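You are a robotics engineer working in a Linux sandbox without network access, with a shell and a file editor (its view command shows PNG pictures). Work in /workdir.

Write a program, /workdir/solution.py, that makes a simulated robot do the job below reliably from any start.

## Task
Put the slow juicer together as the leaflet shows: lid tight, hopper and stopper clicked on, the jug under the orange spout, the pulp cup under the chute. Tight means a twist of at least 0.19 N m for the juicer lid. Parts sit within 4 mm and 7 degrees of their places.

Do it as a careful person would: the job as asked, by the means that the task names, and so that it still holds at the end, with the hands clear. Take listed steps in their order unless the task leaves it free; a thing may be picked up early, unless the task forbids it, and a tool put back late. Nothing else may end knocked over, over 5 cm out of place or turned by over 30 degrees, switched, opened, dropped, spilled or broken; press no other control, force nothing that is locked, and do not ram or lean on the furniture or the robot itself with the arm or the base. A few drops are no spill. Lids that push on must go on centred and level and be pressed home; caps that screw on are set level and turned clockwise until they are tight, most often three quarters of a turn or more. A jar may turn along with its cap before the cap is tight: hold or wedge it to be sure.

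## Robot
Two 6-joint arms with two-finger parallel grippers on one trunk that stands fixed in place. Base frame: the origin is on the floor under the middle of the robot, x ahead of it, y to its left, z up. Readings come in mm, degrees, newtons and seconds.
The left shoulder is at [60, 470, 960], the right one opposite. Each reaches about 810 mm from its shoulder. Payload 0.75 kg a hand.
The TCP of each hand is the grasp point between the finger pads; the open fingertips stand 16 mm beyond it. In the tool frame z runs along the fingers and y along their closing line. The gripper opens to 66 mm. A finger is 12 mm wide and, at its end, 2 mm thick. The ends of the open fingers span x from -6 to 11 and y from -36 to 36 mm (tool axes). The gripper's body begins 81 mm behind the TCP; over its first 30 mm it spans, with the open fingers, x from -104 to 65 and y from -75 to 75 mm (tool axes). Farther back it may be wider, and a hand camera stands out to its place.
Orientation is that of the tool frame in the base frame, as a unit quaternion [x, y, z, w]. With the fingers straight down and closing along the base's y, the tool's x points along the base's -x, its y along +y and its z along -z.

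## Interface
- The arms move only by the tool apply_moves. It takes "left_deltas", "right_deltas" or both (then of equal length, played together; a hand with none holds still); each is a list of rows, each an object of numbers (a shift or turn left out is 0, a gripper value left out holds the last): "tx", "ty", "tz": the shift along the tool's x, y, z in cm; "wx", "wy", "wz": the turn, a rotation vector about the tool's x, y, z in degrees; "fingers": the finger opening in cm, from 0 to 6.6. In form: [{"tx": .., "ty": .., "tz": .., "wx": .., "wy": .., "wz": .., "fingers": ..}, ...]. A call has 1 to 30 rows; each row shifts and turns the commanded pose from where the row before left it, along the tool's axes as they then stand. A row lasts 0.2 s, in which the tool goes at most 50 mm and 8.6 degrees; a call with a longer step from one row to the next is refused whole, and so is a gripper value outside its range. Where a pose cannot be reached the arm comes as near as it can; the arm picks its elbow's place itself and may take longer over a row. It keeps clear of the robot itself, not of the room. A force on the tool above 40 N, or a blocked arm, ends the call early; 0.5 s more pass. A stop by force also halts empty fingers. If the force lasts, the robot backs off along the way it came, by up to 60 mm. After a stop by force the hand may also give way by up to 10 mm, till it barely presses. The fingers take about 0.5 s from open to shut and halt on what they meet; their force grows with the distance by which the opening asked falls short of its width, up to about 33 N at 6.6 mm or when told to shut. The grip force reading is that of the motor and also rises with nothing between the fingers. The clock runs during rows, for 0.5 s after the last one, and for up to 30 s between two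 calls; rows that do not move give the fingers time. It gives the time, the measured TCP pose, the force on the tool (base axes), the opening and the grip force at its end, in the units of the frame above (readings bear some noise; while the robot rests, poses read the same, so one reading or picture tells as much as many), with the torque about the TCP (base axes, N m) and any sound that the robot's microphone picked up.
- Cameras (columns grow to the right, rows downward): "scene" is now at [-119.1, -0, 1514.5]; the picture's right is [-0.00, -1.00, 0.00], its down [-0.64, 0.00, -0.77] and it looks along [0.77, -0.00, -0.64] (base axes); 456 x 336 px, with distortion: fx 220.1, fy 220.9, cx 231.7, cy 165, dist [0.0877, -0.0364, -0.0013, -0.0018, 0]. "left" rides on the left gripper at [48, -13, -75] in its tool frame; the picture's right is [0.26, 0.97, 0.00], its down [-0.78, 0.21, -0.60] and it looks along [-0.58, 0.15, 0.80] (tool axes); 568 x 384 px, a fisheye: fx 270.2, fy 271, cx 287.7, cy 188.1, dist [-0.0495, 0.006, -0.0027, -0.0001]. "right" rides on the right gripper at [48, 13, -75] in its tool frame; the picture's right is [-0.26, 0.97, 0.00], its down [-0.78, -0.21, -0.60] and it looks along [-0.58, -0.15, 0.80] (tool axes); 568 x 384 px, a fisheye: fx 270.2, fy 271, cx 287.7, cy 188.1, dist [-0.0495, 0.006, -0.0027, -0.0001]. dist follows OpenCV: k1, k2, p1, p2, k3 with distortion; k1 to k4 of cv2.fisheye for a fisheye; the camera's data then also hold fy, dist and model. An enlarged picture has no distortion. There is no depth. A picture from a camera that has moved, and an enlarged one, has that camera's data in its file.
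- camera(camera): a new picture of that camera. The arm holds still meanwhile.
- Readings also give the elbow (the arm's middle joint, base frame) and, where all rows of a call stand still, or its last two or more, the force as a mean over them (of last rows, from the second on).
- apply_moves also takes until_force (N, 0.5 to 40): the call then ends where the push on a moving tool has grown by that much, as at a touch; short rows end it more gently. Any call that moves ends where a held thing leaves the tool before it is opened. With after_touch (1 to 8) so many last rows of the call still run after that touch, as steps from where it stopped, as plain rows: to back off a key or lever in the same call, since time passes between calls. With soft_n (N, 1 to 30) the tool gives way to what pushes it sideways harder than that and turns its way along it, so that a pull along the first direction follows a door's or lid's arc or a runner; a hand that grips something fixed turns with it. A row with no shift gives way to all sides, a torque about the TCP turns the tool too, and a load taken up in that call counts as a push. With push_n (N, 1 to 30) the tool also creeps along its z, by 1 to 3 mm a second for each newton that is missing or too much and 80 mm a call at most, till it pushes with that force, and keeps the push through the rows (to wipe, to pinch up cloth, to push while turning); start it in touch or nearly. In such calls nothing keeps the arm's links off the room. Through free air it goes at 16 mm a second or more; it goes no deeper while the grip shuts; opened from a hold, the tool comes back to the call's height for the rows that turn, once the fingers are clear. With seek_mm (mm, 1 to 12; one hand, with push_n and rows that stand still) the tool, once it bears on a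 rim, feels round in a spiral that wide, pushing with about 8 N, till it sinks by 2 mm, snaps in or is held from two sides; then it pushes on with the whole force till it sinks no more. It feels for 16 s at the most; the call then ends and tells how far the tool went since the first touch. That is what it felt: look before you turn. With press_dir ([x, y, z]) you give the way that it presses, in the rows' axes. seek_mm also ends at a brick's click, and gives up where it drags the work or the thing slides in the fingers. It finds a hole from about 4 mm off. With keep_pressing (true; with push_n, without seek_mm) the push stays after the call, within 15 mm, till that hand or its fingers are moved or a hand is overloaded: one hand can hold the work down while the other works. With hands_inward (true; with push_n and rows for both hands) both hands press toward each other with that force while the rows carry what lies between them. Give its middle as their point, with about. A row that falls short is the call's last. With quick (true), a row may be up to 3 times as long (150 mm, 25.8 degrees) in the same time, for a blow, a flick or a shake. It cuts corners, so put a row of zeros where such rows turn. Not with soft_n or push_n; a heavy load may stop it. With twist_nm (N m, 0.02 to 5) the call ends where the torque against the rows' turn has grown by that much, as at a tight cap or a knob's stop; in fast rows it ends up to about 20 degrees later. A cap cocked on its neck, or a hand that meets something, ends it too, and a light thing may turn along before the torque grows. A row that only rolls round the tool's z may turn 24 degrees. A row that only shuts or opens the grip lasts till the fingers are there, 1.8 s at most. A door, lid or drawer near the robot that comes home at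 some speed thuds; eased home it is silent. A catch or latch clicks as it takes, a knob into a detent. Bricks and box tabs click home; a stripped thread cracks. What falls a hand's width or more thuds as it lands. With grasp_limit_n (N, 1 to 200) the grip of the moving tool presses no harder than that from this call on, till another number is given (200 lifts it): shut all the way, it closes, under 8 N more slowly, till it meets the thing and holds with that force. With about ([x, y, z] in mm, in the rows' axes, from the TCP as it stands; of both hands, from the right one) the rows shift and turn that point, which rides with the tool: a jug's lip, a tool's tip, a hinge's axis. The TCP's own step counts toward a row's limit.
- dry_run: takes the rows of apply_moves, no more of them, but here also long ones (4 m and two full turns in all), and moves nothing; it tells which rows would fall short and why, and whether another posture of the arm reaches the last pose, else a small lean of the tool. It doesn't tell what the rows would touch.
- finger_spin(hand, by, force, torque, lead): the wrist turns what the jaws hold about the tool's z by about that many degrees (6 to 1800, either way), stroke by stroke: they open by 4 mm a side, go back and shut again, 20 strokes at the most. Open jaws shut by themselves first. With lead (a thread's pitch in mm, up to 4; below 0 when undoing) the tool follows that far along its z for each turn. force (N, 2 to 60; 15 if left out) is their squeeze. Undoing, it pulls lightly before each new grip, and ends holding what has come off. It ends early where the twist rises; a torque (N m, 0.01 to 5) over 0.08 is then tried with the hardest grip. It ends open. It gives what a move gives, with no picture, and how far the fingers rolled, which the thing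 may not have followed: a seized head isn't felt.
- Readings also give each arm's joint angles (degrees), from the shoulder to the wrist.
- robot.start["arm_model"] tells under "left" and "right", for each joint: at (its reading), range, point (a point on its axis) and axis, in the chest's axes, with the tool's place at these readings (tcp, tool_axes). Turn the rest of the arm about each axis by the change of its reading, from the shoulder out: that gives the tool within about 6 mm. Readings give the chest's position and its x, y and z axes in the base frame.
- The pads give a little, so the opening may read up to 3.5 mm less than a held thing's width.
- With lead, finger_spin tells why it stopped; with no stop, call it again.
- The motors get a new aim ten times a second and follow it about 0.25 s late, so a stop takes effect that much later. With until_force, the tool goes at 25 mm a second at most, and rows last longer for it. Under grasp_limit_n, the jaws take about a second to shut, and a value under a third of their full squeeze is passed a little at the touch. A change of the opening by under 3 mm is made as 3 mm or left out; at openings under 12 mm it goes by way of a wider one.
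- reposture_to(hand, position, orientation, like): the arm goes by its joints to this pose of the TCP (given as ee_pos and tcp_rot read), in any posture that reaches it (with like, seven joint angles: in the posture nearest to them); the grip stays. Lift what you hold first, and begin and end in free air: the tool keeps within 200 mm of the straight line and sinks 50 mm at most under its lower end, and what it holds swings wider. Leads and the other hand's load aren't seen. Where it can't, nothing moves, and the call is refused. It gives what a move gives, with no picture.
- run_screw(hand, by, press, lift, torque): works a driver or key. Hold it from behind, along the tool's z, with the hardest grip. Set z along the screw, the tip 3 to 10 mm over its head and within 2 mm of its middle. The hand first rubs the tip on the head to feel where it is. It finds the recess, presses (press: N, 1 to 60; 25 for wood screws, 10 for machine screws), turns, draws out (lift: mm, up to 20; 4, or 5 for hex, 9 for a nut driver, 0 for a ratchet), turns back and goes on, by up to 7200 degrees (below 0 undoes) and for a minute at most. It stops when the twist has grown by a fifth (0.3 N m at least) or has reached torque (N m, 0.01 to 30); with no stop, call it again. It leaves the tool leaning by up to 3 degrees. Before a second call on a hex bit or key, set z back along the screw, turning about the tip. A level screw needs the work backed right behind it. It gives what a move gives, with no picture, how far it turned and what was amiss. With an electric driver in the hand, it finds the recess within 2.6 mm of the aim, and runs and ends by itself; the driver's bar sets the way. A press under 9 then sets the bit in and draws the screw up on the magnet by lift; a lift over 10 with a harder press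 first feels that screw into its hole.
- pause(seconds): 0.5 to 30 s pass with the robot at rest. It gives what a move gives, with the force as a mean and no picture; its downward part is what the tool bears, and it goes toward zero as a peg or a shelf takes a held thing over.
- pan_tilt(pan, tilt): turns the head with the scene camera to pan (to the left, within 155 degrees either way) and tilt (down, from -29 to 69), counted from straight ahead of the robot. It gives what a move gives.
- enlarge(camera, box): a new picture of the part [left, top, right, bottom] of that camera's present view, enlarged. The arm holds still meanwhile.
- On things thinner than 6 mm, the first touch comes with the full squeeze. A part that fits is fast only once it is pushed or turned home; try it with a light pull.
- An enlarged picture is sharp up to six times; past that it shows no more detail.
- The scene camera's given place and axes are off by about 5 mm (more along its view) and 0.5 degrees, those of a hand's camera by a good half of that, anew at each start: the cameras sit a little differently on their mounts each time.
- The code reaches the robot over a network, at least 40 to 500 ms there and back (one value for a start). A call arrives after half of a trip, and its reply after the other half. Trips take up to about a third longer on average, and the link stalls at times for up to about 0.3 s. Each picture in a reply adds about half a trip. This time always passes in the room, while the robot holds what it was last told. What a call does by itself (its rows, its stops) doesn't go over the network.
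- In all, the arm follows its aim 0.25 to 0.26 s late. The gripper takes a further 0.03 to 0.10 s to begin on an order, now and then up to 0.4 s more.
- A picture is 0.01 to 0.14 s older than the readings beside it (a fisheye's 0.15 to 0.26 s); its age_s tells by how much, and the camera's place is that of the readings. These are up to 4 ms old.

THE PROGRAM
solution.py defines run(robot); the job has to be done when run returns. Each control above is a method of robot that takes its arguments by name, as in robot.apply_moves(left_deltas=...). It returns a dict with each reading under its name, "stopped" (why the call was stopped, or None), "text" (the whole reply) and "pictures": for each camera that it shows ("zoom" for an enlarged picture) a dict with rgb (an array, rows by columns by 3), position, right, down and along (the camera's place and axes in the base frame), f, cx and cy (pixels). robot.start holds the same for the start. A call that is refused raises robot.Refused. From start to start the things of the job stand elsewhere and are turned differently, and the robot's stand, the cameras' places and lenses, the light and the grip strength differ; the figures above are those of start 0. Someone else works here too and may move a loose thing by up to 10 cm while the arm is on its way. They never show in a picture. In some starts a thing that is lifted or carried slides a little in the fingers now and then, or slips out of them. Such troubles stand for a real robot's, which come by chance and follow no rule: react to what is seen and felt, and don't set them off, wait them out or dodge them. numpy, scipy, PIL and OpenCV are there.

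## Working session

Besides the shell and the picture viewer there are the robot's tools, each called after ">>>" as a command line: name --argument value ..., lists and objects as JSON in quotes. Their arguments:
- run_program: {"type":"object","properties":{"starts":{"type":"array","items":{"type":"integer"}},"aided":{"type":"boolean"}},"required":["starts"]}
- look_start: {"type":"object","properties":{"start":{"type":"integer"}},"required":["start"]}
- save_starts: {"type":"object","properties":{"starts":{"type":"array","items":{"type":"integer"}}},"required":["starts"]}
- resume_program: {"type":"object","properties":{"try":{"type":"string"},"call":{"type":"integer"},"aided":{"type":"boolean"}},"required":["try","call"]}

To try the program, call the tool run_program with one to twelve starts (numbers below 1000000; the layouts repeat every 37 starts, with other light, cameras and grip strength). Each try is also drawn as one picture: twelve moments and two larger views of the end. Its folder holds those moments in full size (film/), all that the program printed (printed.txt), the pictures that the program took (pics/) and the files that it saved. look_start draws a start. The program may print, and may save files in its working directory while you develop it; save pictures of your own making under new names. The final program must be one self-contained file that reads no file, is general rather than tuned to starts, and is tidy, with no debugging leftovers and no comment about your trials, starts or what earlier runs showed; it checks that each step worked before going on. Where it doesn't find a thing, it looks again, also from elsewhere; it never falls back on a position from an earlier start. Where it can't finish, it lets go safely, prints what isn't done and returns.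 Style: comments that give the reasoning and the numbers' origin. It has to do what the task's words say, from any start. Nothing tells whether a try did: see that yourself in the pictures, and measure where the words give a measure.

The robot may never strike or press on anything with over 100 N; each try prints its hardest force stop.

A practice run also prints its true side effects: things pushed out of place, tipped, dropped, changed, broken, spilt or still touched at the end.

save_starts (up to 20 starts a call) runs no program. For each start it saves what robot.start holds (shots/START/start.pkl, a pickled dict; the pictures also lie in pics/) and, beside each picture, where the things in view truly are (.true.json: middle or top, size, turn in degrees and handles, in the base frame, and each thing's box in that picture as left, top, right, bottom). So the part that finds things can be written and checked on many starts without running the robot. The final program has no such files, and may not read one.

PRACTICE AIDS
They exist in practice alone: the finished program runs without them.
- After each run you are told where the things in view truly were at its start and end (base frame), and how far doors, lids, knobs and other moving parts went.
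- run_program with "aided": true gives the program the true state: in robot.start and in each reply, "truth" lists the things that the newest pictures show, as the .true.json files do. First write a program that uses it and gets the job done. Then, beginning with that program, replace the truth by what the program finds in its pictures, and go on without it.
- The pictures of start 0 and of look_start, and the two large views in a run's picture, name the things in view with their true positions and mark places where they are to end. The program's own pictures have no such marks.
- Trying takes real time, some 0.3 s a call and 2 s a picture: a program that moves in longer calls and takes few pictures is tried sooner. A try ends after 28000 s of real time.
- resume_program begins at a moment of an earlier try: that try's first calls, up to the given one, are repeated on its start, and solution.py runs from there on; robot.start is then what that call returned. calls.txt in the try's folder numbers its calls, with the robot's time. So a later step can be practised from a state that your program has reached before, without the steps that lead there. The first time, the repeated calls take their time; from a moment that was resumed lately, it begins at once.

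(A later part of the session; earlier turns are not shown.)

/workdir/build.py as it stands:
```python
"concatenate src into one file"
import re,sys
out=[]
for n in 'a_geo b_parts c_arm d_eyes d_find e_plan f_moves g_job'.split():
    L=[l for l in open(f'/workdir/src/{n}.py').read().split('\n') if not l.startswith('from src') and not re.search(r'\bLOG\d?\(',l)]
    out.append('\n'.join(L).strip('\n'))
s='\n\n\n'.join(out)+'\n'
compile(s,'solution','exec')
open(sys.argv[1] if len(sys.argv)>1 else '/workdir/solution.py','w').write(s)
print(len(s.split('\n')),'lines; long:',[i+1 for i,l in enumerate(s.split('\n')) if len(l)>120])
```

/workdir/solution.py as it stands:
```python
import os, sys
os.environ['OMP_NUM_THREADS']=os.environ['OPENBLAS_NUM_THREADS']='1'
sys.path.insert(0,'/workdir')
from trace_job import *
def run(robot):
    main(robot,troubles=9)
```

```bash
cd /workdir && sed -n 1800,2190p tmp/built.py
```

```text
def nearest(arms, M):
    return min(arms, key=lambda arm: norm(arm.shoulder - M[:3, 3]))


class Job(Hands):
    def __init__(self, robot):
        super().__init__(robot)
        self.fast = set()  # the parts that have clicked or are tight
        self.passed = set()  # the parts that were seen to be in their places
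        self.tries = dict.fromkeys(PARTS, 0)
        self.setbacks = Trouble, robot.Refused, ValueError  # the last from a fit or a plan that has nothing to go on

    def seat(self, name):
        """Where a part belongs; while its base is not yet in place, where it will belong."""
        part = PARTS[name]
        there = part.base == "motor" or self.sits(part.base, 8, 8)
        return (self.things[part.base].pose if there else self.seat(part.base)) @ pose(p=part.seat)

    def sits(self, name, above=0.0, within=2.5):
        """Whether the part is at its place, or up to so many mm above it. The job allows 4 mm and 7 degrees."""
        part, body = PARTS[name], self.things[name]
        if not (body.known and self.things["motor"].known):
            return False
        off = inv(self.seat(name)) @ body.pose
        turned = abs(wrap(yaw(off), part.period)) if part.period else 0
        return norm(off[:3, 3] - np.clip(off[2, 3], 0, above) * UP) < within and max(lean(off), turned) < 1.8 * within

    def placed(self, name):
        """A part must first be brought well within the limit; after that it is left alone while it is within it."""
        strict = min((2.8 if PARTS[name].lead else 2.2) + 0.4 * self.tries[name], 3.6)
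        return self.sits(name, PARTS[name].proud, 3.9 if name in self.passed else strict)

    def done(self, name):
        return name in self.passed and self.placed(name) and (name in self.fast or not PARTS[name].proud)

    def survey(self):
        """A part that was lost over its place and is nowhere on the table may have fallen into that place."""
        lost = dict(self.planner.lost)
        super().survey()
        for name in self.missing():
            if name in lost and name in PARTS and norm((self.seat(name)[:3, 3] - lost[name])[:2]) < 40:
                self.rest(*self.arms)
                seat, cameras = self.seat(name), [self.eyes.head] + [arm.camera for arm in self.arms]
                guesses = [(shifted(seat, mm * UP), six(3, 4)) for mm in np.arange(0, PARTS[name].lead + 8, 8)]
                Search(self.eyes, [self.eyes.zoom(camera, seat[:3, 3], 260) for camera in cameras]).find(name, guesses)

    def idle(self, arm):
        return self.arms[arm is self.arms[0]]

    def arms_for(self, name):
        """The arms that may put a part in its place. The stopper needs the left one to hold the bowl."""
        return self.arms[1:] if name == "stopper" else self.arms

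    def way_to_seat(self, name, start=None, bound=60):
        """The best way to bring a part to its place from where it is, or from another pose."""
        start = self.things[name].pose if start is None else start
        wish = (lambda holds: trespass(holds, -1, 70)) if name == "stopper" else None  # room for the left hand
        return self.planner.best(self.arms_for(name), name, start, self.seat(name), True, wish, bound=bound)

    def spots(self, name, arms, lying=False):
        return self.planner.spots(name, arms, [(SHAPES[other], self.seat(other)) for other in ("cup", "jug")], lying)

    def stand_plan(self, name, bound):
        """The best transfer, and its goal, that stands a part at a free spot from where it can go to its place."""
        start, best = self.things[name].pose, None
        for spot in self.spots(name, [nearest(self.arms, start), nearest(self.arms_for(name), self.seat(name))])[:50]:
            for turn in (0, 45, -45, 90, -90, 180) if PARTS[name].period else (0,):
                goal = spot @ spin(turn + yaw(start))
                second = self.way_to_seat(name, goal, bound)
                rest = second.cost if second else 40  # if the seat is still out of reach, a further move may help
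                first = rest < bound and self.planner.best(self.arms, name, start, goal, False, bound=bound - rest)
                if first:
                    best, bound = (first, goal), first.cost + rest - 0.5
            if bound < 4:
                break
        return best

    def lay_plan(self, name, bound):
        """The same for a part that lies so that it cannot be stood up: it is first laid where and how it can."""
        body, best = self.things[name], None
        tilt = min(lying_tilts(body.shape), key=lambda tilt: abs(tilt - lean(body.pose)))
        spots = self.spots(name, [nearest(self.arms, body.pose)], lying=True)
        for spot, way in itertools.product(spots[:20:2], range(0, 360, 45)):
            goal = rested(self.things["board"], body.shape, spin(way) @ hinge(1, tilt), spot[None, :3, 3])[0]
            second = self.planner.best(self.arms, name, goal, spot, False, bound=bound)
            first = second and self.planner.best(self.arms, name, body.pose, goal, False, bound=bound - second.cost)
            if first:
                best, bound = (first, goal), first.cost + second.cost - 0.5
        return best

    def shift(self, name, bound=70):
        """Moves a part to a better spot. Tells whether there was one that costs less than `bound`."""
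        plan = self.stand_plan(name, bound) or (lean(self.things[name].pose) > 30 and self.lay_plan(name, bound))
        if plan:
            way, goal = plan
            self.pick(way.arm, name, way.grasp)
            self.set_down(way.arm, goal @ spin(way.turn))
            self.rest(way.arm)
            if self.missing():
                self.survey()
        return bool(plan)

    def neighbours(self, name, M, within):
        """The loose parts that are so near this one when it is at M, the nearest first."""
        P = apply(M, SHAPES[name].skin(8))
        gaps = {other: body.shape.dist(apply(inv(body.pose), P)).min() for other, body in self.things.items()
                if other in PARTS and other != name and body.known and body.parent is None and not self.placed(other)}
        return [other for other in sorted(gaps, key=gaps.get) if gaps[other] < within]

    def steady_bowl(self):
        """The bowl only stands on the motor and tips when its spout is pressed, so the left hand holds its far rim."""
        def wish(holds):
            return np.where(apply(holds, PAD[None])[..., 0, 1] > 35, trespass(holds, 1, 0), np.inf)

        arm, bowl = self.arms[0], self.things["bowl"]
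        way = self.planner.transfer(arm, "bowl", bowl.pose, bowl.pose, False, wish)
        if way is None:
            raise Trouble("the bowl cannot be held")
        self.take_hold(arm, "bowl", way.grasp)
        self.steadied = bowl
        bowl.shake(SWAY)

    def release_bowl(self):
        arm, bowl, self.steadied = self.arms[0], self.steadied, None
        arm.relax()
        bowl.shake(SWAY)
        bowl.settle(pose(p=PARTS["bowl"].seat) @ spin(yaw(bowl.relative)), [0.6, 0.6, 0.5, 0.4, 0.4, 20])
        self.let_go(arm, PARTS["bowl"].width, UP)
        self.look(self.arms[1], apply(bowl.pose, bowl.shape.middle))

    def over_seat(self, body, turn, mm):
        """The tool's pose that has a held part so many mm above its place."""
        return self.seat(body.name) @ pose(p=mm * UP) @ spin(turn) @ inv(body.relative)

    def bring(self, arm, name, turn):
        """Carries a held part to just above its place."""
        high, low = (self.over_seat(arm.held, turn, PARTS[name].lead + mm) for mm in (28, 10))
        aside = self.way_round(name, self.seat(name))
        self.travel(arm, high if aside is None else shifted(high, aside))
        if aside is not None:
            self.move(arm, arm.line(shifted(low, aside), low), 10)

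    def insert(self, arm, name, turn):
        """Lowers the part that the hand holds above its place into it, and lets it go."""
        part, body = PARTS[name], self.things[name]

        def at(mm):
            return self.over_seat(body, turn + twist, mm)

        def foot():
            return body.relative[:3, 3]

        body.shake(six(1, 2), PAD)
        self.look(arm, body.pose[:3, 3], aside=True)
        # The auger stays on top of its six-sided shaft, 19 mm high, until its socket is turned to fit; from then
        # on it slides home by itself. Any other part that catches on an edge is twisted to and fro.
        end = part.drop + part.proud
        sweep = [*range(5, 31, 5), 20, 10, *range(0, -31, -5)]
        twists, enough = (sweep, 16) if name == "auger" else ((3, -3, 0), end + 3)
        for attempt in range(5):
            if body.support < FAINT or self.neighbours(name, self.seat(name), 8):
                raise Trouble(f"the {name} or its place is not as it was")
            twist = 0
            self.need_room(arm, at(end + 3), part.base)
            self.enter(arm, at, foot, part.lead)
            if part.lead:
                height = self.lower(arm, at, foot(), end)
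                for twist in twists if enough < height < 30 else ():
                    height = self.lower(arm, at, foot(), end, 4)
                    if height <= enough:
                        break
                arm.relax()
            body.shake(six(1, 2), PAD)
            self.look(arm, body.pose[:3, 3], aside=True)
            if self.sits(name, enough - 1, 3.5 if part.lead else 1.6 + 0.4 * attempt):
                break
        else:
            raise Trouble(f"the {name} does not go in")
        self.let_go(arm, part.width, UP)
        self.verify(arm, name)

    def verify(self, arm, name):
        """Looks whether a part that was let go is at its place; if so, it is reckoned as one with what carries it."""
        part, body, base = PARTS[name], self.things[name], self.things[PARTS[name].base]
        rest = pose(p=part.seat + (name not in self.fast) * part.proud * UP)
        body.ride(base if part.lead else None)
        fall = body.local[2, 3] - rest[2, 3] if part.lead else 0
        if part.lead:
            body.local = shifted(body.local, -fall * UP)
            body.shake([1, 1, 2, 2, 2, 1])
            base.shake([1.5, 1.5, 0.1, 0.1, 0.1, 1.5] if part.base == "jug" else [0.4, 0.4, 0.1, 0.1, 0.1, 0.7])
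        views = self.look(arm, apply(body.pose, body.shape.middle), aside=True)
        if body.known and (fall > 5 or body.support < 0.5):  # it may have stuck on its way down
            self.eyes.refit(views, body, [1.5, 1.5, 3 + abs(fall) / 2, 4, 4, 4])
        if not self.placed(name) or body.support < FAINT:
            if body.known:
                body.ride(None)
            raise Trouble(f"the {name} does not sit right")
        self.passed.add(name)
        if part.lead:
            body.settle(rest @ spin(yaw(body.relative)), [0.6, 0.6, 0.5, 0.4, 0.4, 20])

    def click(self, arm, name):
        """Presses a part that sits loosely, ever harder, until it is heard to snap home. That takes about 20 N."""
        body, (opening, point, pitch) = self.things[name], PRESSES[name]

        def at(mm):
            top = apply(body.pose, body.shape.box[1] * UP) + mm * UP
            heading = np.degrees(np.arctan2(*(top - arm.shoulder)[1::-1]))
            return pose(p=top) @ spin(heading) @ hinge(1, 180 - pitch) @ pose(p=-point)

        while pitch < 60 and not arm.reading_for(at(35), 5)[1]:
            pitch += 5
        arm.grip(opening)
        self.travel(arm, at(35))
        for _ in range(3):  # pressed askew, it only cocks; let go, it stands straight again
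            self.look(arm, body.pose[:3, 3], aside=True)
            if not self.sits(name, PARTS[name].proud, 4):
                break
            self.enter(arm, at, lambda: point, 1)
            for force in range(3, 34, 5):
                # The finger follows what gives under it, but not so far that it may have slid off.
                aim = arm.pressing(at(-min(arm.miss(at(0), point)[2], 10)), point, -force * UP)
                cut = arm.snapped or arm.run([aim], 5, touching=True)
                if cut or arm.snapped or norm(arm.miss(at(0), point)[:3] / (6, 6, 14)) > 1:
                    break
            if arm.snapped:
                self.fast.add(name)
            self.draw_back(arm, UP)
            if arm.snapped:
                break
        self.verify(arm, name)
        if name not in self.fast:
            raise Trouble(f"the {name} did not click")

    def tighten(self):
        """Turns the lid clockwise, stroke by stroke, until it is down and has stopped the hand twice running."""
        lid = self.things["lid"]
        self.rest(*self.arms)
        (_, hold, swing), arm = min(((self.planner.stroke(arm), arm) for arm in self.arms), key=lambda o: o[0][0])
        if hold is None:
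            raise Trouble("the lid cannot be turned")
        heading, turned, squeeze, cut, tight = yaw(lid.pose), 0, 14, None, False

        def at(angle, mm=0.0):
            return pose(p=lid.pose[:3, 3] + mm * UP) @ spin(heading - angle) @ hold

        self.travel(arm, at(0, 40))
        self.look(arm, lid.pose[:3, 3], aside=True)
        self.move(arm, arm.line(at(0)), 12)
        while not tight and turned < 600:
            self.look(arm, lid.pose[:3, 3], aside=True)
            self.move(arm, [arm.steer(at(0), PAD, 0.8)], 8)
            arm.grip(0, 6, grasp_limit_n=squeeze)
            seated, stopped = self.sits("lid", within=1.5), bool(cut)
            cut = arm.run(arm.line(*[at(a, -a / 45) for a in np.arange(15, swing + 1, 15)], step=22), 25,
                          touching=True, twist_nm=0.24)
            angle = wrap(heading - yaw(arm.pose @ inv(hold)))
            turned += angle
            tight = seated and stopped and bool(cut) and angle < 25
            squeeze += 5 * (seated and not cut)
            arm.relax()
            arm.grip(66, 3, grasp_limit_n=200)
            lid.local = shifted(lid.relative, -min(angle / 45, max(lid.relative[2, 3] - PARTS["lid"].seat[2], 0)) * UP)
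            self.belief.x[lid.slot] = 0
            lid.shake([0.5, 0.5, 1.5, 0.3, 0.3, 0])
            self.things["bowl"].shake([0.4, 0.4, 0.1, 0.2, 0.2, 1.5])
            self.move(arm, arm.line(*[at(a) for a in np.linspace(angle, 0, 7)[1:]], step=25), 30)
        self.draw_back(arm, UP)
        if tight:
            self.fast.add("lid")
        self.verify(arm, "lid")
        if not tight:
            raise Trouble("the lid does not get tight")

    def make_way(self, name):
        """Clears a part and its place, and shifts it or its neighbours until there is a fair way to bring it there."""
        part = self.things[name]
        riders = [other for other, body in self.things.items() if body.parent is part]
        for other in riders + self.neighbours(name, self.seat(name), 8):
            if not self.shift(other):
                raise Trouble(f"there is no way to move the {other}")
        way = self.way_to_seat(name)
        for _ in range(3):
            if way and (way.cost < 14 or not self.shift(name, way.cost - 4)):
                break
            if not (way or self.shift(name) or any(map(self.shift, self.neighbours(name, part.pose, 70)))):
                break
            way = self.way_to_seat(name)
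        if way is None:
            raise Trouble(f"there is no way to bring the {name} to its place")
        return way

    def fit(self, name):
        """Does what is still to do of one step of the leaflet."""
        (left, right), loose = self.arms, not self.placed(name)
        left.snapped = right.snapped = False
        if loose:
            self.fast.discard(name)
            self.passed.discard(name)
            way = self.make_way(name)
            self.pick(way.arm, name, way.grasp)
            self.bring(way.arm, name, way.turn)
        if name == "stopper":
            self.steady_bowl()
        if loose:
            self.insert(way.arm, name, way.turn)
        elif name not in self.passed:
            self.verify(nearest(self.arms, self.seat(name)), name)
        if name == "stopper":
            self.click(right, name)
            self.release_bowl()
        elif name == "hopper":
            arm = nearest(self.arms, self.seat(name))
            self.rest(self.idle(arm))
            self.click(arm, name)
        elif name == "lid":
            self.tighten()

    def put_away(self, arm):
        """Sets down what the hand holds: at a free spot, or else where it came from."""
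        body = arm.held
        points, obstacles = hand_points(PARTS[body.name].width + 12), self.planner.obstacles(arm)
        for spot in self.spots(body.name, [arm])[:40]:
            goals = spot @ spin(TURNS)
            (q, fine), above = (arm.reading_for(shifted(goals, mm * UP) @ inv(body.relative), 3) for mm in (0, 40))
            fine &= above[1] & (self.planner.clearance(arm, q, points, obstacles) > 4)
            cost = np.where(fine, strain(q), np.inf)
            if cost.min() < 8:
                return self.set_down(arm, goals[cost.argmin()])
        self.planner.lost.clear()  # nothing stood there a moment ago
        self.set_down(arm, arm.taken_from)

    def recover(self):
        """Empties both hands without dropping anything, and draws them back."""
        for arm in sorted(self.arms, key=lambda arm: not arm.held):
            try:
                if arm.held:
                    self.lift_clear(arm)
                    self.put_away(arm)
                elif self.steadied and arm is self.arms[0]:
                    self.release_bowl()
                elif np.abs(arm.q - self.home(arm)).max() > 3:
                    arm.relax()
                    self.let_go(arm, arm.opening, UP)
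                self.rest(arm)
            except self.setbacks as trouble:
                print(f"While clearing the hands: {trouble}.")

    def next_step(self):
        """The first step that is to be done. One that has had all its tries is passed if its part is nearly right."""
        for name, part in PARTS.items():
            given_up = self.tries[name] >= TRIES and self.sits(name, part.proud, 4 if part.lead else 10)
            if not (self.done(name) or given_up or part.under in self.passed):
                return name
        return None

    def assemble(self):
        checked, troubles = False, 0
        while troubles < 16:
            try:
                if any(arm.held for arm in self.arms):
                    raise Trouble("a hand is not empty")
                if self.missing() or not (self.next_step() or checked):
                    self.survey()
                    checked = True
                name = self.next_step()
                if name is None or self.tries[name] >= TRIES:
                    break
                self.tries[name] += 1
                if not (self.things[name].known and self.things["motor"].known):
                    raise Trouble(f"the {name if self.things['motor'].known else 'motor'} is not to be found")
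                checked = False
                self.fit(name)
                self.rest(*self.arms)
            except self.setbacks as trouble:
                print(f"Trying again: {trouble}.")
                troubles += 1
                self.recover()
        self.recover()
        undone = [name for name in PARTS if not self.done(name)]
        print("Not done: " + ", ".join(undone) + "." if undone else "The juicer is put together.")


def run(robot):
    Job(robot).assemble()
```

```bash
cd /workdir && python3 build.py && cp solution.py tmp/v041.py && cp -r src tmp/src_041
```

```text
2186 lines; long: []
```

>>> run_program --starts '[39,54,50,56,43,45,47,49]'

```text
start 39: the program ran to its end; ended at 1553 s after 989 calls; force stops 0; side effects: none; picture: runs/041_start39/film.png
truly, at the start (base frame, mm): juice jug middle [401.0, -458.0, 803.0], turned -47.0 degrees; froth sieve middle [455.0, -255.0, 772.0], turned -171.0 degrees; pulp cup middle [393.0, 314.0, 807.0], turned -33.0 degrees; juicer bowl middle [654.0, -81.0, 796.0], turned -90.0 degrees; wiper cage middle [668.0, 109.0, 788.0], turned -95.0 degrees; juicer strainer middle [646.0, 307.0, 791.0], turned 71.0 degrees; juicer auger middle [526.0, 142.0, 794.0], turned -90.0 degrees; juicer pusher middle [428.0, 142.0, 807.0], turned -90.0 degrees; spout stopper middle [500.0, 342.0, 757.0], turned -4.0 degrees; juicer lid middle [633.0, -282.0, 794.0], turned -90.0 degrees; juicer hopper middle [665.0, -460.0, 782.0], turned 17.0 degrees; juicer motor middle [471.0, -80.0, 838.0], turned -90.0 degrees; long bamboo board middle [556.0, -80.0, 751.0], turned -90.0 degrees
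truly, at the end (base frame, mm): juice jug middle [454.0, -191.0, 803.0], turned -92.0 degrees; froth sieve middle [470.0, -191.0, 844.0], turned -142.0 degrees; pulp cup middle [473.0, 30.0, 807.0], turned -48.0 degrees; juicer bowl middle [471.0, -85.0, 921.0], turned -91.0 degrees; wiper cage middle [471.0, -78.0, 921.0], turned -94.0 degrees; juicer strainer middle [471.0, -78.0, 924.0], turned 86.0 degrees; juicer auger middle [471.0, -80.0, 929.0], turned -30.0 degrees; juicer pusher middle [472.0, -78.0, 1021.0], turned -90.0 degrees; spout stopper middle [470.0, -184.0, 906.0], turned -83.0 degrees; juicer lid middle [471.0, -79.0, 983.0], turned 38.0 degrees; juicer hopper middle [471.0, -79.0, 1031.0], turned 62.0 degrees
Trying again: the stopper does not sit right.
The juicer is put together.

start 54: the program ran to its end; ended at 1694 s after 920 calls; force stops 0; side effects: none; picture: runs/041_start54/film.png
truly, at the start (base frame, mm): juice jug middle [405.0, -409.0, 803.0], turned 132.0 degrees; froth sieve middle [340.0, -190.0, 772.0], turned 161.0 degrees; pulp cup middle [354.0, 389.0, 803.0], turned 119.0 degrees; juicer bowl middle [604.0, -31.0, 796.0], turned -90.0 degrees; wiper cage middle [604.0, 165.0, 788.0], turned -90.0 degrees; juicer strainer middle [604.0, 305.0, 791.0], turned -90.0 degrees; juicer auger middle [492.0, 252.0, 794.0], turned 156.0 degrees; juicer pusher middle [388.0, 214.0, 807.0], turned 128.0 degrees; spout stopper middle [565.0, 390.0, 759.0], turned 85.0 degrees; juicer lid middle [604.0, -245.0, 794.0], turned -90.0 degrees; juicer hopper middle [621.0, -403.0, 782.0], turned -169.0 degrees; juicer motor middle [421.0, -30.0, 838.0], turned -90.0 degrees; long bamboo board middle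 [506.0, -30.0, 751.0], turned -90.0 degrees
truly, at the end (base frame, mm): juice jug middle [404.0, -142.0, 803.0], turned -91.0 degrees; froth sieve middle [420.0, -142.0, 844.0], turned 147.0 degrees; pulp cup middle [421.0, 79.0, 807.0], turned 64.0 degrees; juicer bowl middle [421.0, -36.0, 921.0], turned -92.0 degrees; wiper cage middle [420.0, -29.0, 921.0], turned -89.0 degrees; juicer strainer middle [421.0, -28.0, 924.0], turned -122.0 degrees; juicer pusher middle [422.0, -30.0, 1021.0], turned -142.0 degrees; spout stopper middle [417.0, -134.0, 906.0], turned 139.0 degrees; juicer lid middle [421.0, -29.0, 983.0], turned 38.0 degrees; juicer hopper middle [421.0, -29.0, 1031.0], turned -101.0 degrees
The juicer is put together.

start 50: the program ran to its end; ended at 1332 s after 831 calls; force stops 0; side effects: none; picture: runs/041_start50/film.png
truly, at the start (base frame, mm): juice jug middle [354.0, -389.0, 803.0], turned -92.0 degrees; froth sieve middle [423.0, -263.0, 772.0], turned 176.0 degrees; pulp cup middle [357.0, 230.0, 807.0], turned 87.0 degrees; juicer bowl middle [604.0, -31.0, 796.0], turned -90.0 degrees; wiper cage middle [604.0, 165.0, 788.0], turned -90.0 degrees; juicer strainer middle [696.0, 313.0, 787.0], turned 162.0 degrees; juicer auger middle [385.0, 400.0, 788.0], turned -108.0 degrees; juicer pusher middle [567.0, 342.0, 807.0], turned -179.0 degrees; spout stopper middle [578.0, 402.0, 759.0], turned -133.0 degrees; juicer lid middle [604.0, -245.0, 794.0], turned -90.0 degrees; juicer hopper middle [579.0, -463.0, 776.0], turned 33.0 degrees; juicer motor middle [421.0, -30.0, 838.0], turned -90.0 degrees; long bamboo board middle [506.0, -30.0, 751.0], turned -90.0 degrees
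truly, at the end (base frame, mm): juice jug middle [403.0, -142.0, 803.0], turned -93.0 degrees; froth sieve middle [418.0, -143.0, 844.0], turned -170.0 degrees; pulp cup middle [421.0, 80.0, 807.0], turned 69.0 degrees; juicer bowl middle [420.0, -36.0, 921.0], turned -90.0 degrees; wiper cage middle [421.0, -30.0, 921.0], turned -91.0 degrees; juicer strainer middle [421.0, -29.0, 924.0], turned 133.0 degrees; juicer pusher middle [421.0, -29.0, 1021.0], turned -133.0 degrees; spout stopper middle [420.0, -135.0, 906.0], turned -162.0 degrees; juicer lid middle [420.0, -30.0, 983.0], turned 40.0 degrees; juicer hopper middle [420.0, -30.0, 1031.0], turned 126.0 degrees
Trying again: the jug is not where it was.
The juicer is put together.

start 56: the program ran to its end; ended at 1587 s after 913 calls; force stops 0; side effects: none; picture: runs/041_start56/film.png
truly, at the start (base frame, mm): juice jug middle [348.0, -361.0, 803.0], turned 0.0 degrees; froth sieve middle [418.0, -229.0, 772.0], turned -121.0 degrees; pulp cup middle [403.0, 404.0, 801.0], turned -106.0 degrees; juicer bowl middle [554.0, -31.0, 796.0], turned -90.0 degrees; wiper cage middle [554.0, 165.0, 788.0], turned -90.0 degrees; juicer strainer middle [535.0, 301.0, 791.0], turned 95.0 degrees; juicer auger middle [426.0, 192.0, 794.0], turned -90.0 degrees; juicer pusher middle [311.0, 212.0, 807.0], turned 124.0 degrees; juicer lid middle [554.0, -245.0, 794.0], turned -90.0 degrees; juicer hopper middle [529.0, -459.0, 776.0], turned 82.0 degrees; juicer motor middle [371.0, -30.0, 838.0], turned -90.0 degrees; long bamboo board middle [456.0, -30.0, 751.0], turned -90.0 degrees
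truly, at the end (base frame, mm): juice jug middle [354.0, -144.0, 803.0], turned -88.0 degrees; froth sieve middle [370.0, -143.0, 844.0], turned -103.0 degrees; pulp cup middle [371.0, 79.0, 807.0], turned -156.0 degrees; juicer bowl middle [370.0, -35.0, 921.0], turned -92.0 degrees; wiper cage middle [371.0, -28.0, 921.0], turned -91.0 degrees; juicer strainer middle [372.0, -29.0, 924.0], turned 61.0 degrees; juicer pusher middle [372.0, -29.0, 1021.0], turned 17.0 degrees; spout stopper middle [366.0, -134.0, 906.0], turned 113.0 degrees; juicer lid middle [371.0, -29.0, 983.0], turned 37.0 degrees; juicer hopper middle [371.0, -29.0, 1031.0], turned 153.0 degrees
Trying again: the stopper is not where it was.
Trying again: the stopper is not where it was.
Trying again: there is no room for the fingers at the stopper.
The juicer is put together.

start 43: the program ran to its end; ended at 1404 s after 901 calls; force stops 0; side effects: none; picture: runs/041_start43/film.png
truly, at the start (base frame, mm): juice jug middle [381.0, -253.0, 803.0], turned 30.0 degrees; froth sieve middle [328.0, -45.0, 772.0], turned 47.0 degrees; pulp cup middle [318.0, 383.0, 807.0], turned 129.0 degrees; juicer bowl middle [554.0, 119.0, 796.0], turned -90.0 degrees; wiper cage middle [554.0, 315.0, 788.0], turned -90.0 degrees; juicer strainer middle [610.0, 481.0, 791.0], turned -19.0 degrees; juicer auger middle [432.0, 380.0, 794.0], turned 82.0 degrees; juicer pusher middle [334.0, 545.0, 795.0], turned -26.0 degrees; spout stopper middle [458.0, 506.0, 771.0], turned -174.0 degrees; juicer lid middle [554.0, -95.0, 794.0], turned -90.0 degrees; juicer hopper middle [526.0, -263.0, 782.0], turned 52.0 degrees; juicer motor middle [371.0, 120.0, 838.0], turned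 -90.0 degrees; long bamboo board middle [456.0, 120.0, 751.0], turned -90.0 degrees
truly, at the end (base frame, mm): juice jug middle [354.0, 9.0, 803.0], turned -92.0 degrees; froth sieve middle [371.0, 9.0, 844.0], turned 45.0 degrees; pulp cup middle [373.0, 230.0, 807.0], turned 97.0 degrees; juicer bowl middle [371.0, 115.0, 921.0], turned -90.0 degrees; wiper cage middle [372.0, 120.0, 921.0], turned -91.0 degrees; juicer strainer middle [372.0, 121.0, 924.0], turned -63.0 degrees; juicer pusher middle [372.0, 122.0, 1021.0], turned -70.0 degrees; spout stopper middle [371.0, 16.0, 906.0], turned 79.0 degrees; juicer lid middle [371.0, 121.0, 983.0], turned 56.0 degrees; juicer hopper middle [371.0, 121.0, 1031.0], turned 177.0 degrees
The juicer is put together.

start 45: the program ran to its end; ended at 1462 s after 856 calls; force stops 0; side effects: none; picture: runs/041_start45/film.png
truly, at the start (base frame, mm): juice jug middle [395.0, -310.0, 803.0], turned -179.0 degrees; froth sieve middle [456.0, -198.0, 772.0], turned -90.0 degrees; pulp cup middle [489.0, 357.0, 807.0], turned 24.0 degrees; juicer bowl middle [604.0, 19.0, 796.0], turned -90.0 degrees; wiper cage middle [581.0, 206.0, 788.0], turned 85.0 degrees; juicer strainer middle [647.0, 432.0, 787.0], turned -42.0 degrees; juicer auger middle [476.0, 242.0, 794.0], turned -90.0 degrees; juicer pusher middle [379.0, 258.0, 807.0], turned -93.0 degrees; spout stopper middle [402.0, 427.0, 759.0], turned 83.0 degrees; juicer lid middle [604.0, -195.0, 794.0], turned -90.0 degrees; juicer hopper middle [549.0, -402.0, 777.0], turned 5.0 degrees; juicer motor middle [421.0, 20.0, 838.0], turned -90.0 degrees; long bamboo board middle [506.0, 20.0, 751.0], turned -90.0 degrees
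truly, at the end (base frame, mm): juice jug middle [404.0, -93.0, 803.0], turned -90.0 degrees; froth sieve middle [421.0, -93.0, 844.0], turned -74.0 degrees; pulp cup middle [421.0, 128.0, 807.0], turned -10.0 degrees; juicer bowl middle [421.0, 14.0, 921.0], turned -91.0 degrees; wiper cage middle [421.0, 21.0, 921.0], turned 88.0 degrees; juicer strainer middle [421.0, 22.0, 924.0], turned -108.0 degrees; juicer pusher middle [421.0, 21.0, 1021.0], turned -4.0 degrees; spout stopper middle [419.0, -84.0, 906.0], turned 7.0 degrees; juicer lid middle [421.0, 21.0, 983.0], turned 38.0 degrees; juicer hopper middle [421.0, 21.0, 1031.0], turned 143.0 degrees
The juicer is put together.

start 47: the program ran to its end; ended at 1415 s after 902 calls; force stops 0; side effects: none; picture: runs/041_start47/film.png
truly, at the start (base frame, mm): juice jug middle [496.0, -302.0, 803.0], turned -71.0 degrees; froth sieve middle [425.0, -163.0, 772.0], turned -69.0 degrees; pulp cup middle [414.0, 452.0, 807.0], turned 92.0 degrees; juicer bowl middle [654.0, 69.0, 796.0], turned -90.0 degrees; wiper cage middle [654.0, 265.0, 788.0], turned -90.0 degrees; juicer strainer middle [619.0, 489.0, 787.0], turned 86.0 degrees; juicer auger middle [526.0, 292.0, 794.0], turned -90.0 degrees; juicer pusher middle [427.0, 363.0, 807.0], turned -8.0 degrees; spout stopper middle [587.0, 389.0, 771.0], turned -84.0 degrees; juicer lid middle [654.0, -145.0, 794.0], turned -90.0 degrees; juicer hopper middle [674.0, -288.0, 782.0], turned -33.0 degrees; juicer motor middle [471.0, 70.0, 838.0], turned -90.0 degrees; long bamboo board middle [556.0, 70.0, 751.0], turned -90.0 degrees
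truly, at the end (base frame, mm): juice jug middle [454.0, -42.0, 803.0], turned -90.0 degrees; froth sieve middle [471.0, -42.0, 844.0], turned -54.0 degrees; pulp cup middle [472.0, 180.0, 807.0], turned 60.0 degrees; juicer bowl middle [470.0, 64.0, 921.0], turned -92.0 degrees; wiper cage middle [470.0, 71.0, 921.0], turned -92.0 degrees; juicer strainer middle [469.0, 70.0, 924.0], turned 12.0 degrees; juicer pusher middle [470.0, 71.0, 1021.0], turned -130.0 degrees; spout stopper middle [466.0, -34.0, 906.0], turned -153.0 degrees; juicer lid middle [470.0, 71.0, 983.0], turned 53.0 degrees; juicer hopper middle [470.0, 71.0, 1031.0], turned 44.0 degrees
Trying again: the cup does not sit right.
Trying again: the auger slipped out of the fingers.
The juicer is put together.

start 49: the program ran to its end; ended at 1477 s after 908 calls; force stops 0; side effects: none; picture: runs/041_start49/film.png
truly, at the start (base frame, mm): juice jug middle [383.0, -243.0, 803.0], turned -12.0 degrees; froth sieve middle [365.0, -75.0, 772.0], turned 36.0 degrees; pulp cup middle [324.0, 545.0, 802.0], turned 38.0 degrees; juicer bowl middle [554.0, 119.0, 796.0], turned -90.0 degrees; wiper cage middle [554.0, 315.0, 788.0], turned -90.0 degrees; juicer strainer middle [615.0, 511.0, 787.0], turned -53.0 degrees; juicer auger middle [426.0, 342.0, 794.0], turned -90.0 degrees; juicer pusher middle [327.0, 356.0, 807.0], turned 79.0 degrees; spout stopper middle [412.0, 476.0, 771.0], turned -179.0 degrees; juicer lid middle [520.0, -83.0, 794.0], turned 89.0 degrees; juicer hopper middle [594.0, -258.0, 782.0], turned -88.0 degrees; juicer motor middle [371.0, 120.0, 838.0], turned -90.0 degrees; green towel middle [711.0, -418.0, 766.0], its own corners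 [[751.0, -507.0, 746.0], [676.0, -505.0, 749.0], [621.0, -476.0, 748.0], [749.0, -342.0, 747.0]], 21% lying open; long bamboo board middle [456.0, 120.0, 751.0], turned -90.0 degrees
truly, at the end (base frame, mm): juice jug middle [354.0, 7.0, 803.0], turned -91.0 degrees; froth sieve middle [370.0, 7.0, 844.0], turned 54.0 degrees; pulp cup middle [371.0, 230.0, 807.0], turned -37.0 degrees; juicer bowl middle [371.0, 115.0, 921.0], turned -91.0 degrees; wiper cage middle [371.0, 122.0, 921.0], turned -92.0 degrees; juicer strainer middle [371.0, 120.0, 924.0], turned -115.0 degrees; juicer pusher middle [370.0, 120.0, 1021.0], turned 34.0 degrees; spout stopper middle [369.0, 16.0, 906.0], turned 90.0 degrees; juicer lid middle [371.0, 121.0, 983.0], turned 144.0 degrees; juicer hopper middle [371.0, 121.0, 1031.0], turned -129.0 degrees
Trying again: the bowl slipped out of the fingers.
The juicer is put together.
```

View /workdir/runs/041_start56/film.png

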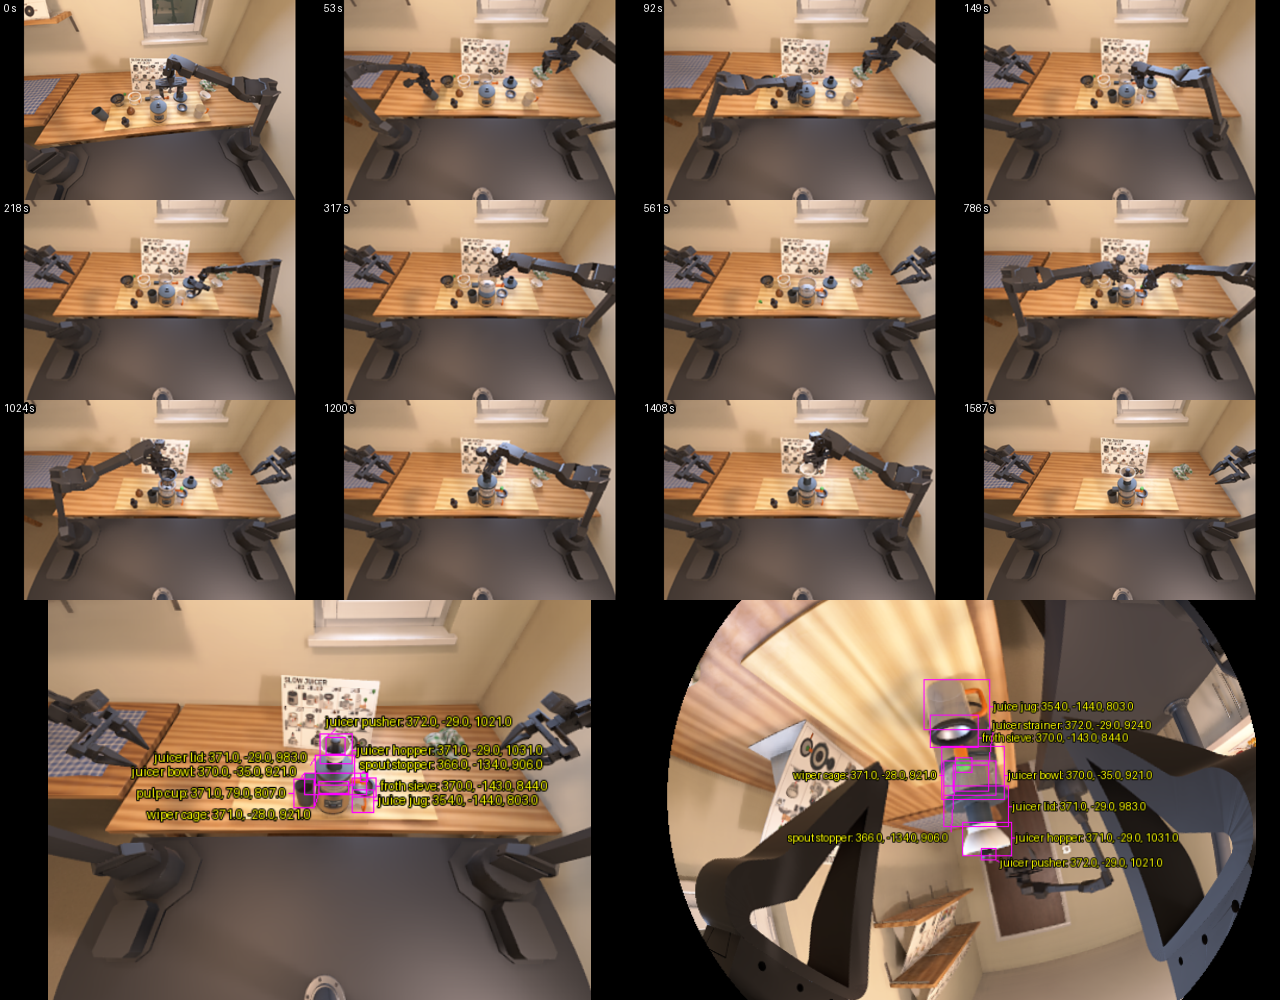

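```bash
cd /workdir && ls runs/041_start56 | head -20 && tail -5 runs/041_start56/calls.txt
```

```text
calls.txt
film
film.png
pics
printed.txt
solution.py
909 1586.2 s enlarge
910 1586.3 s enlarge
911 1586.4 s enlarge
912 1586.6 s enlarge
913 1586.7 s enlarge
```

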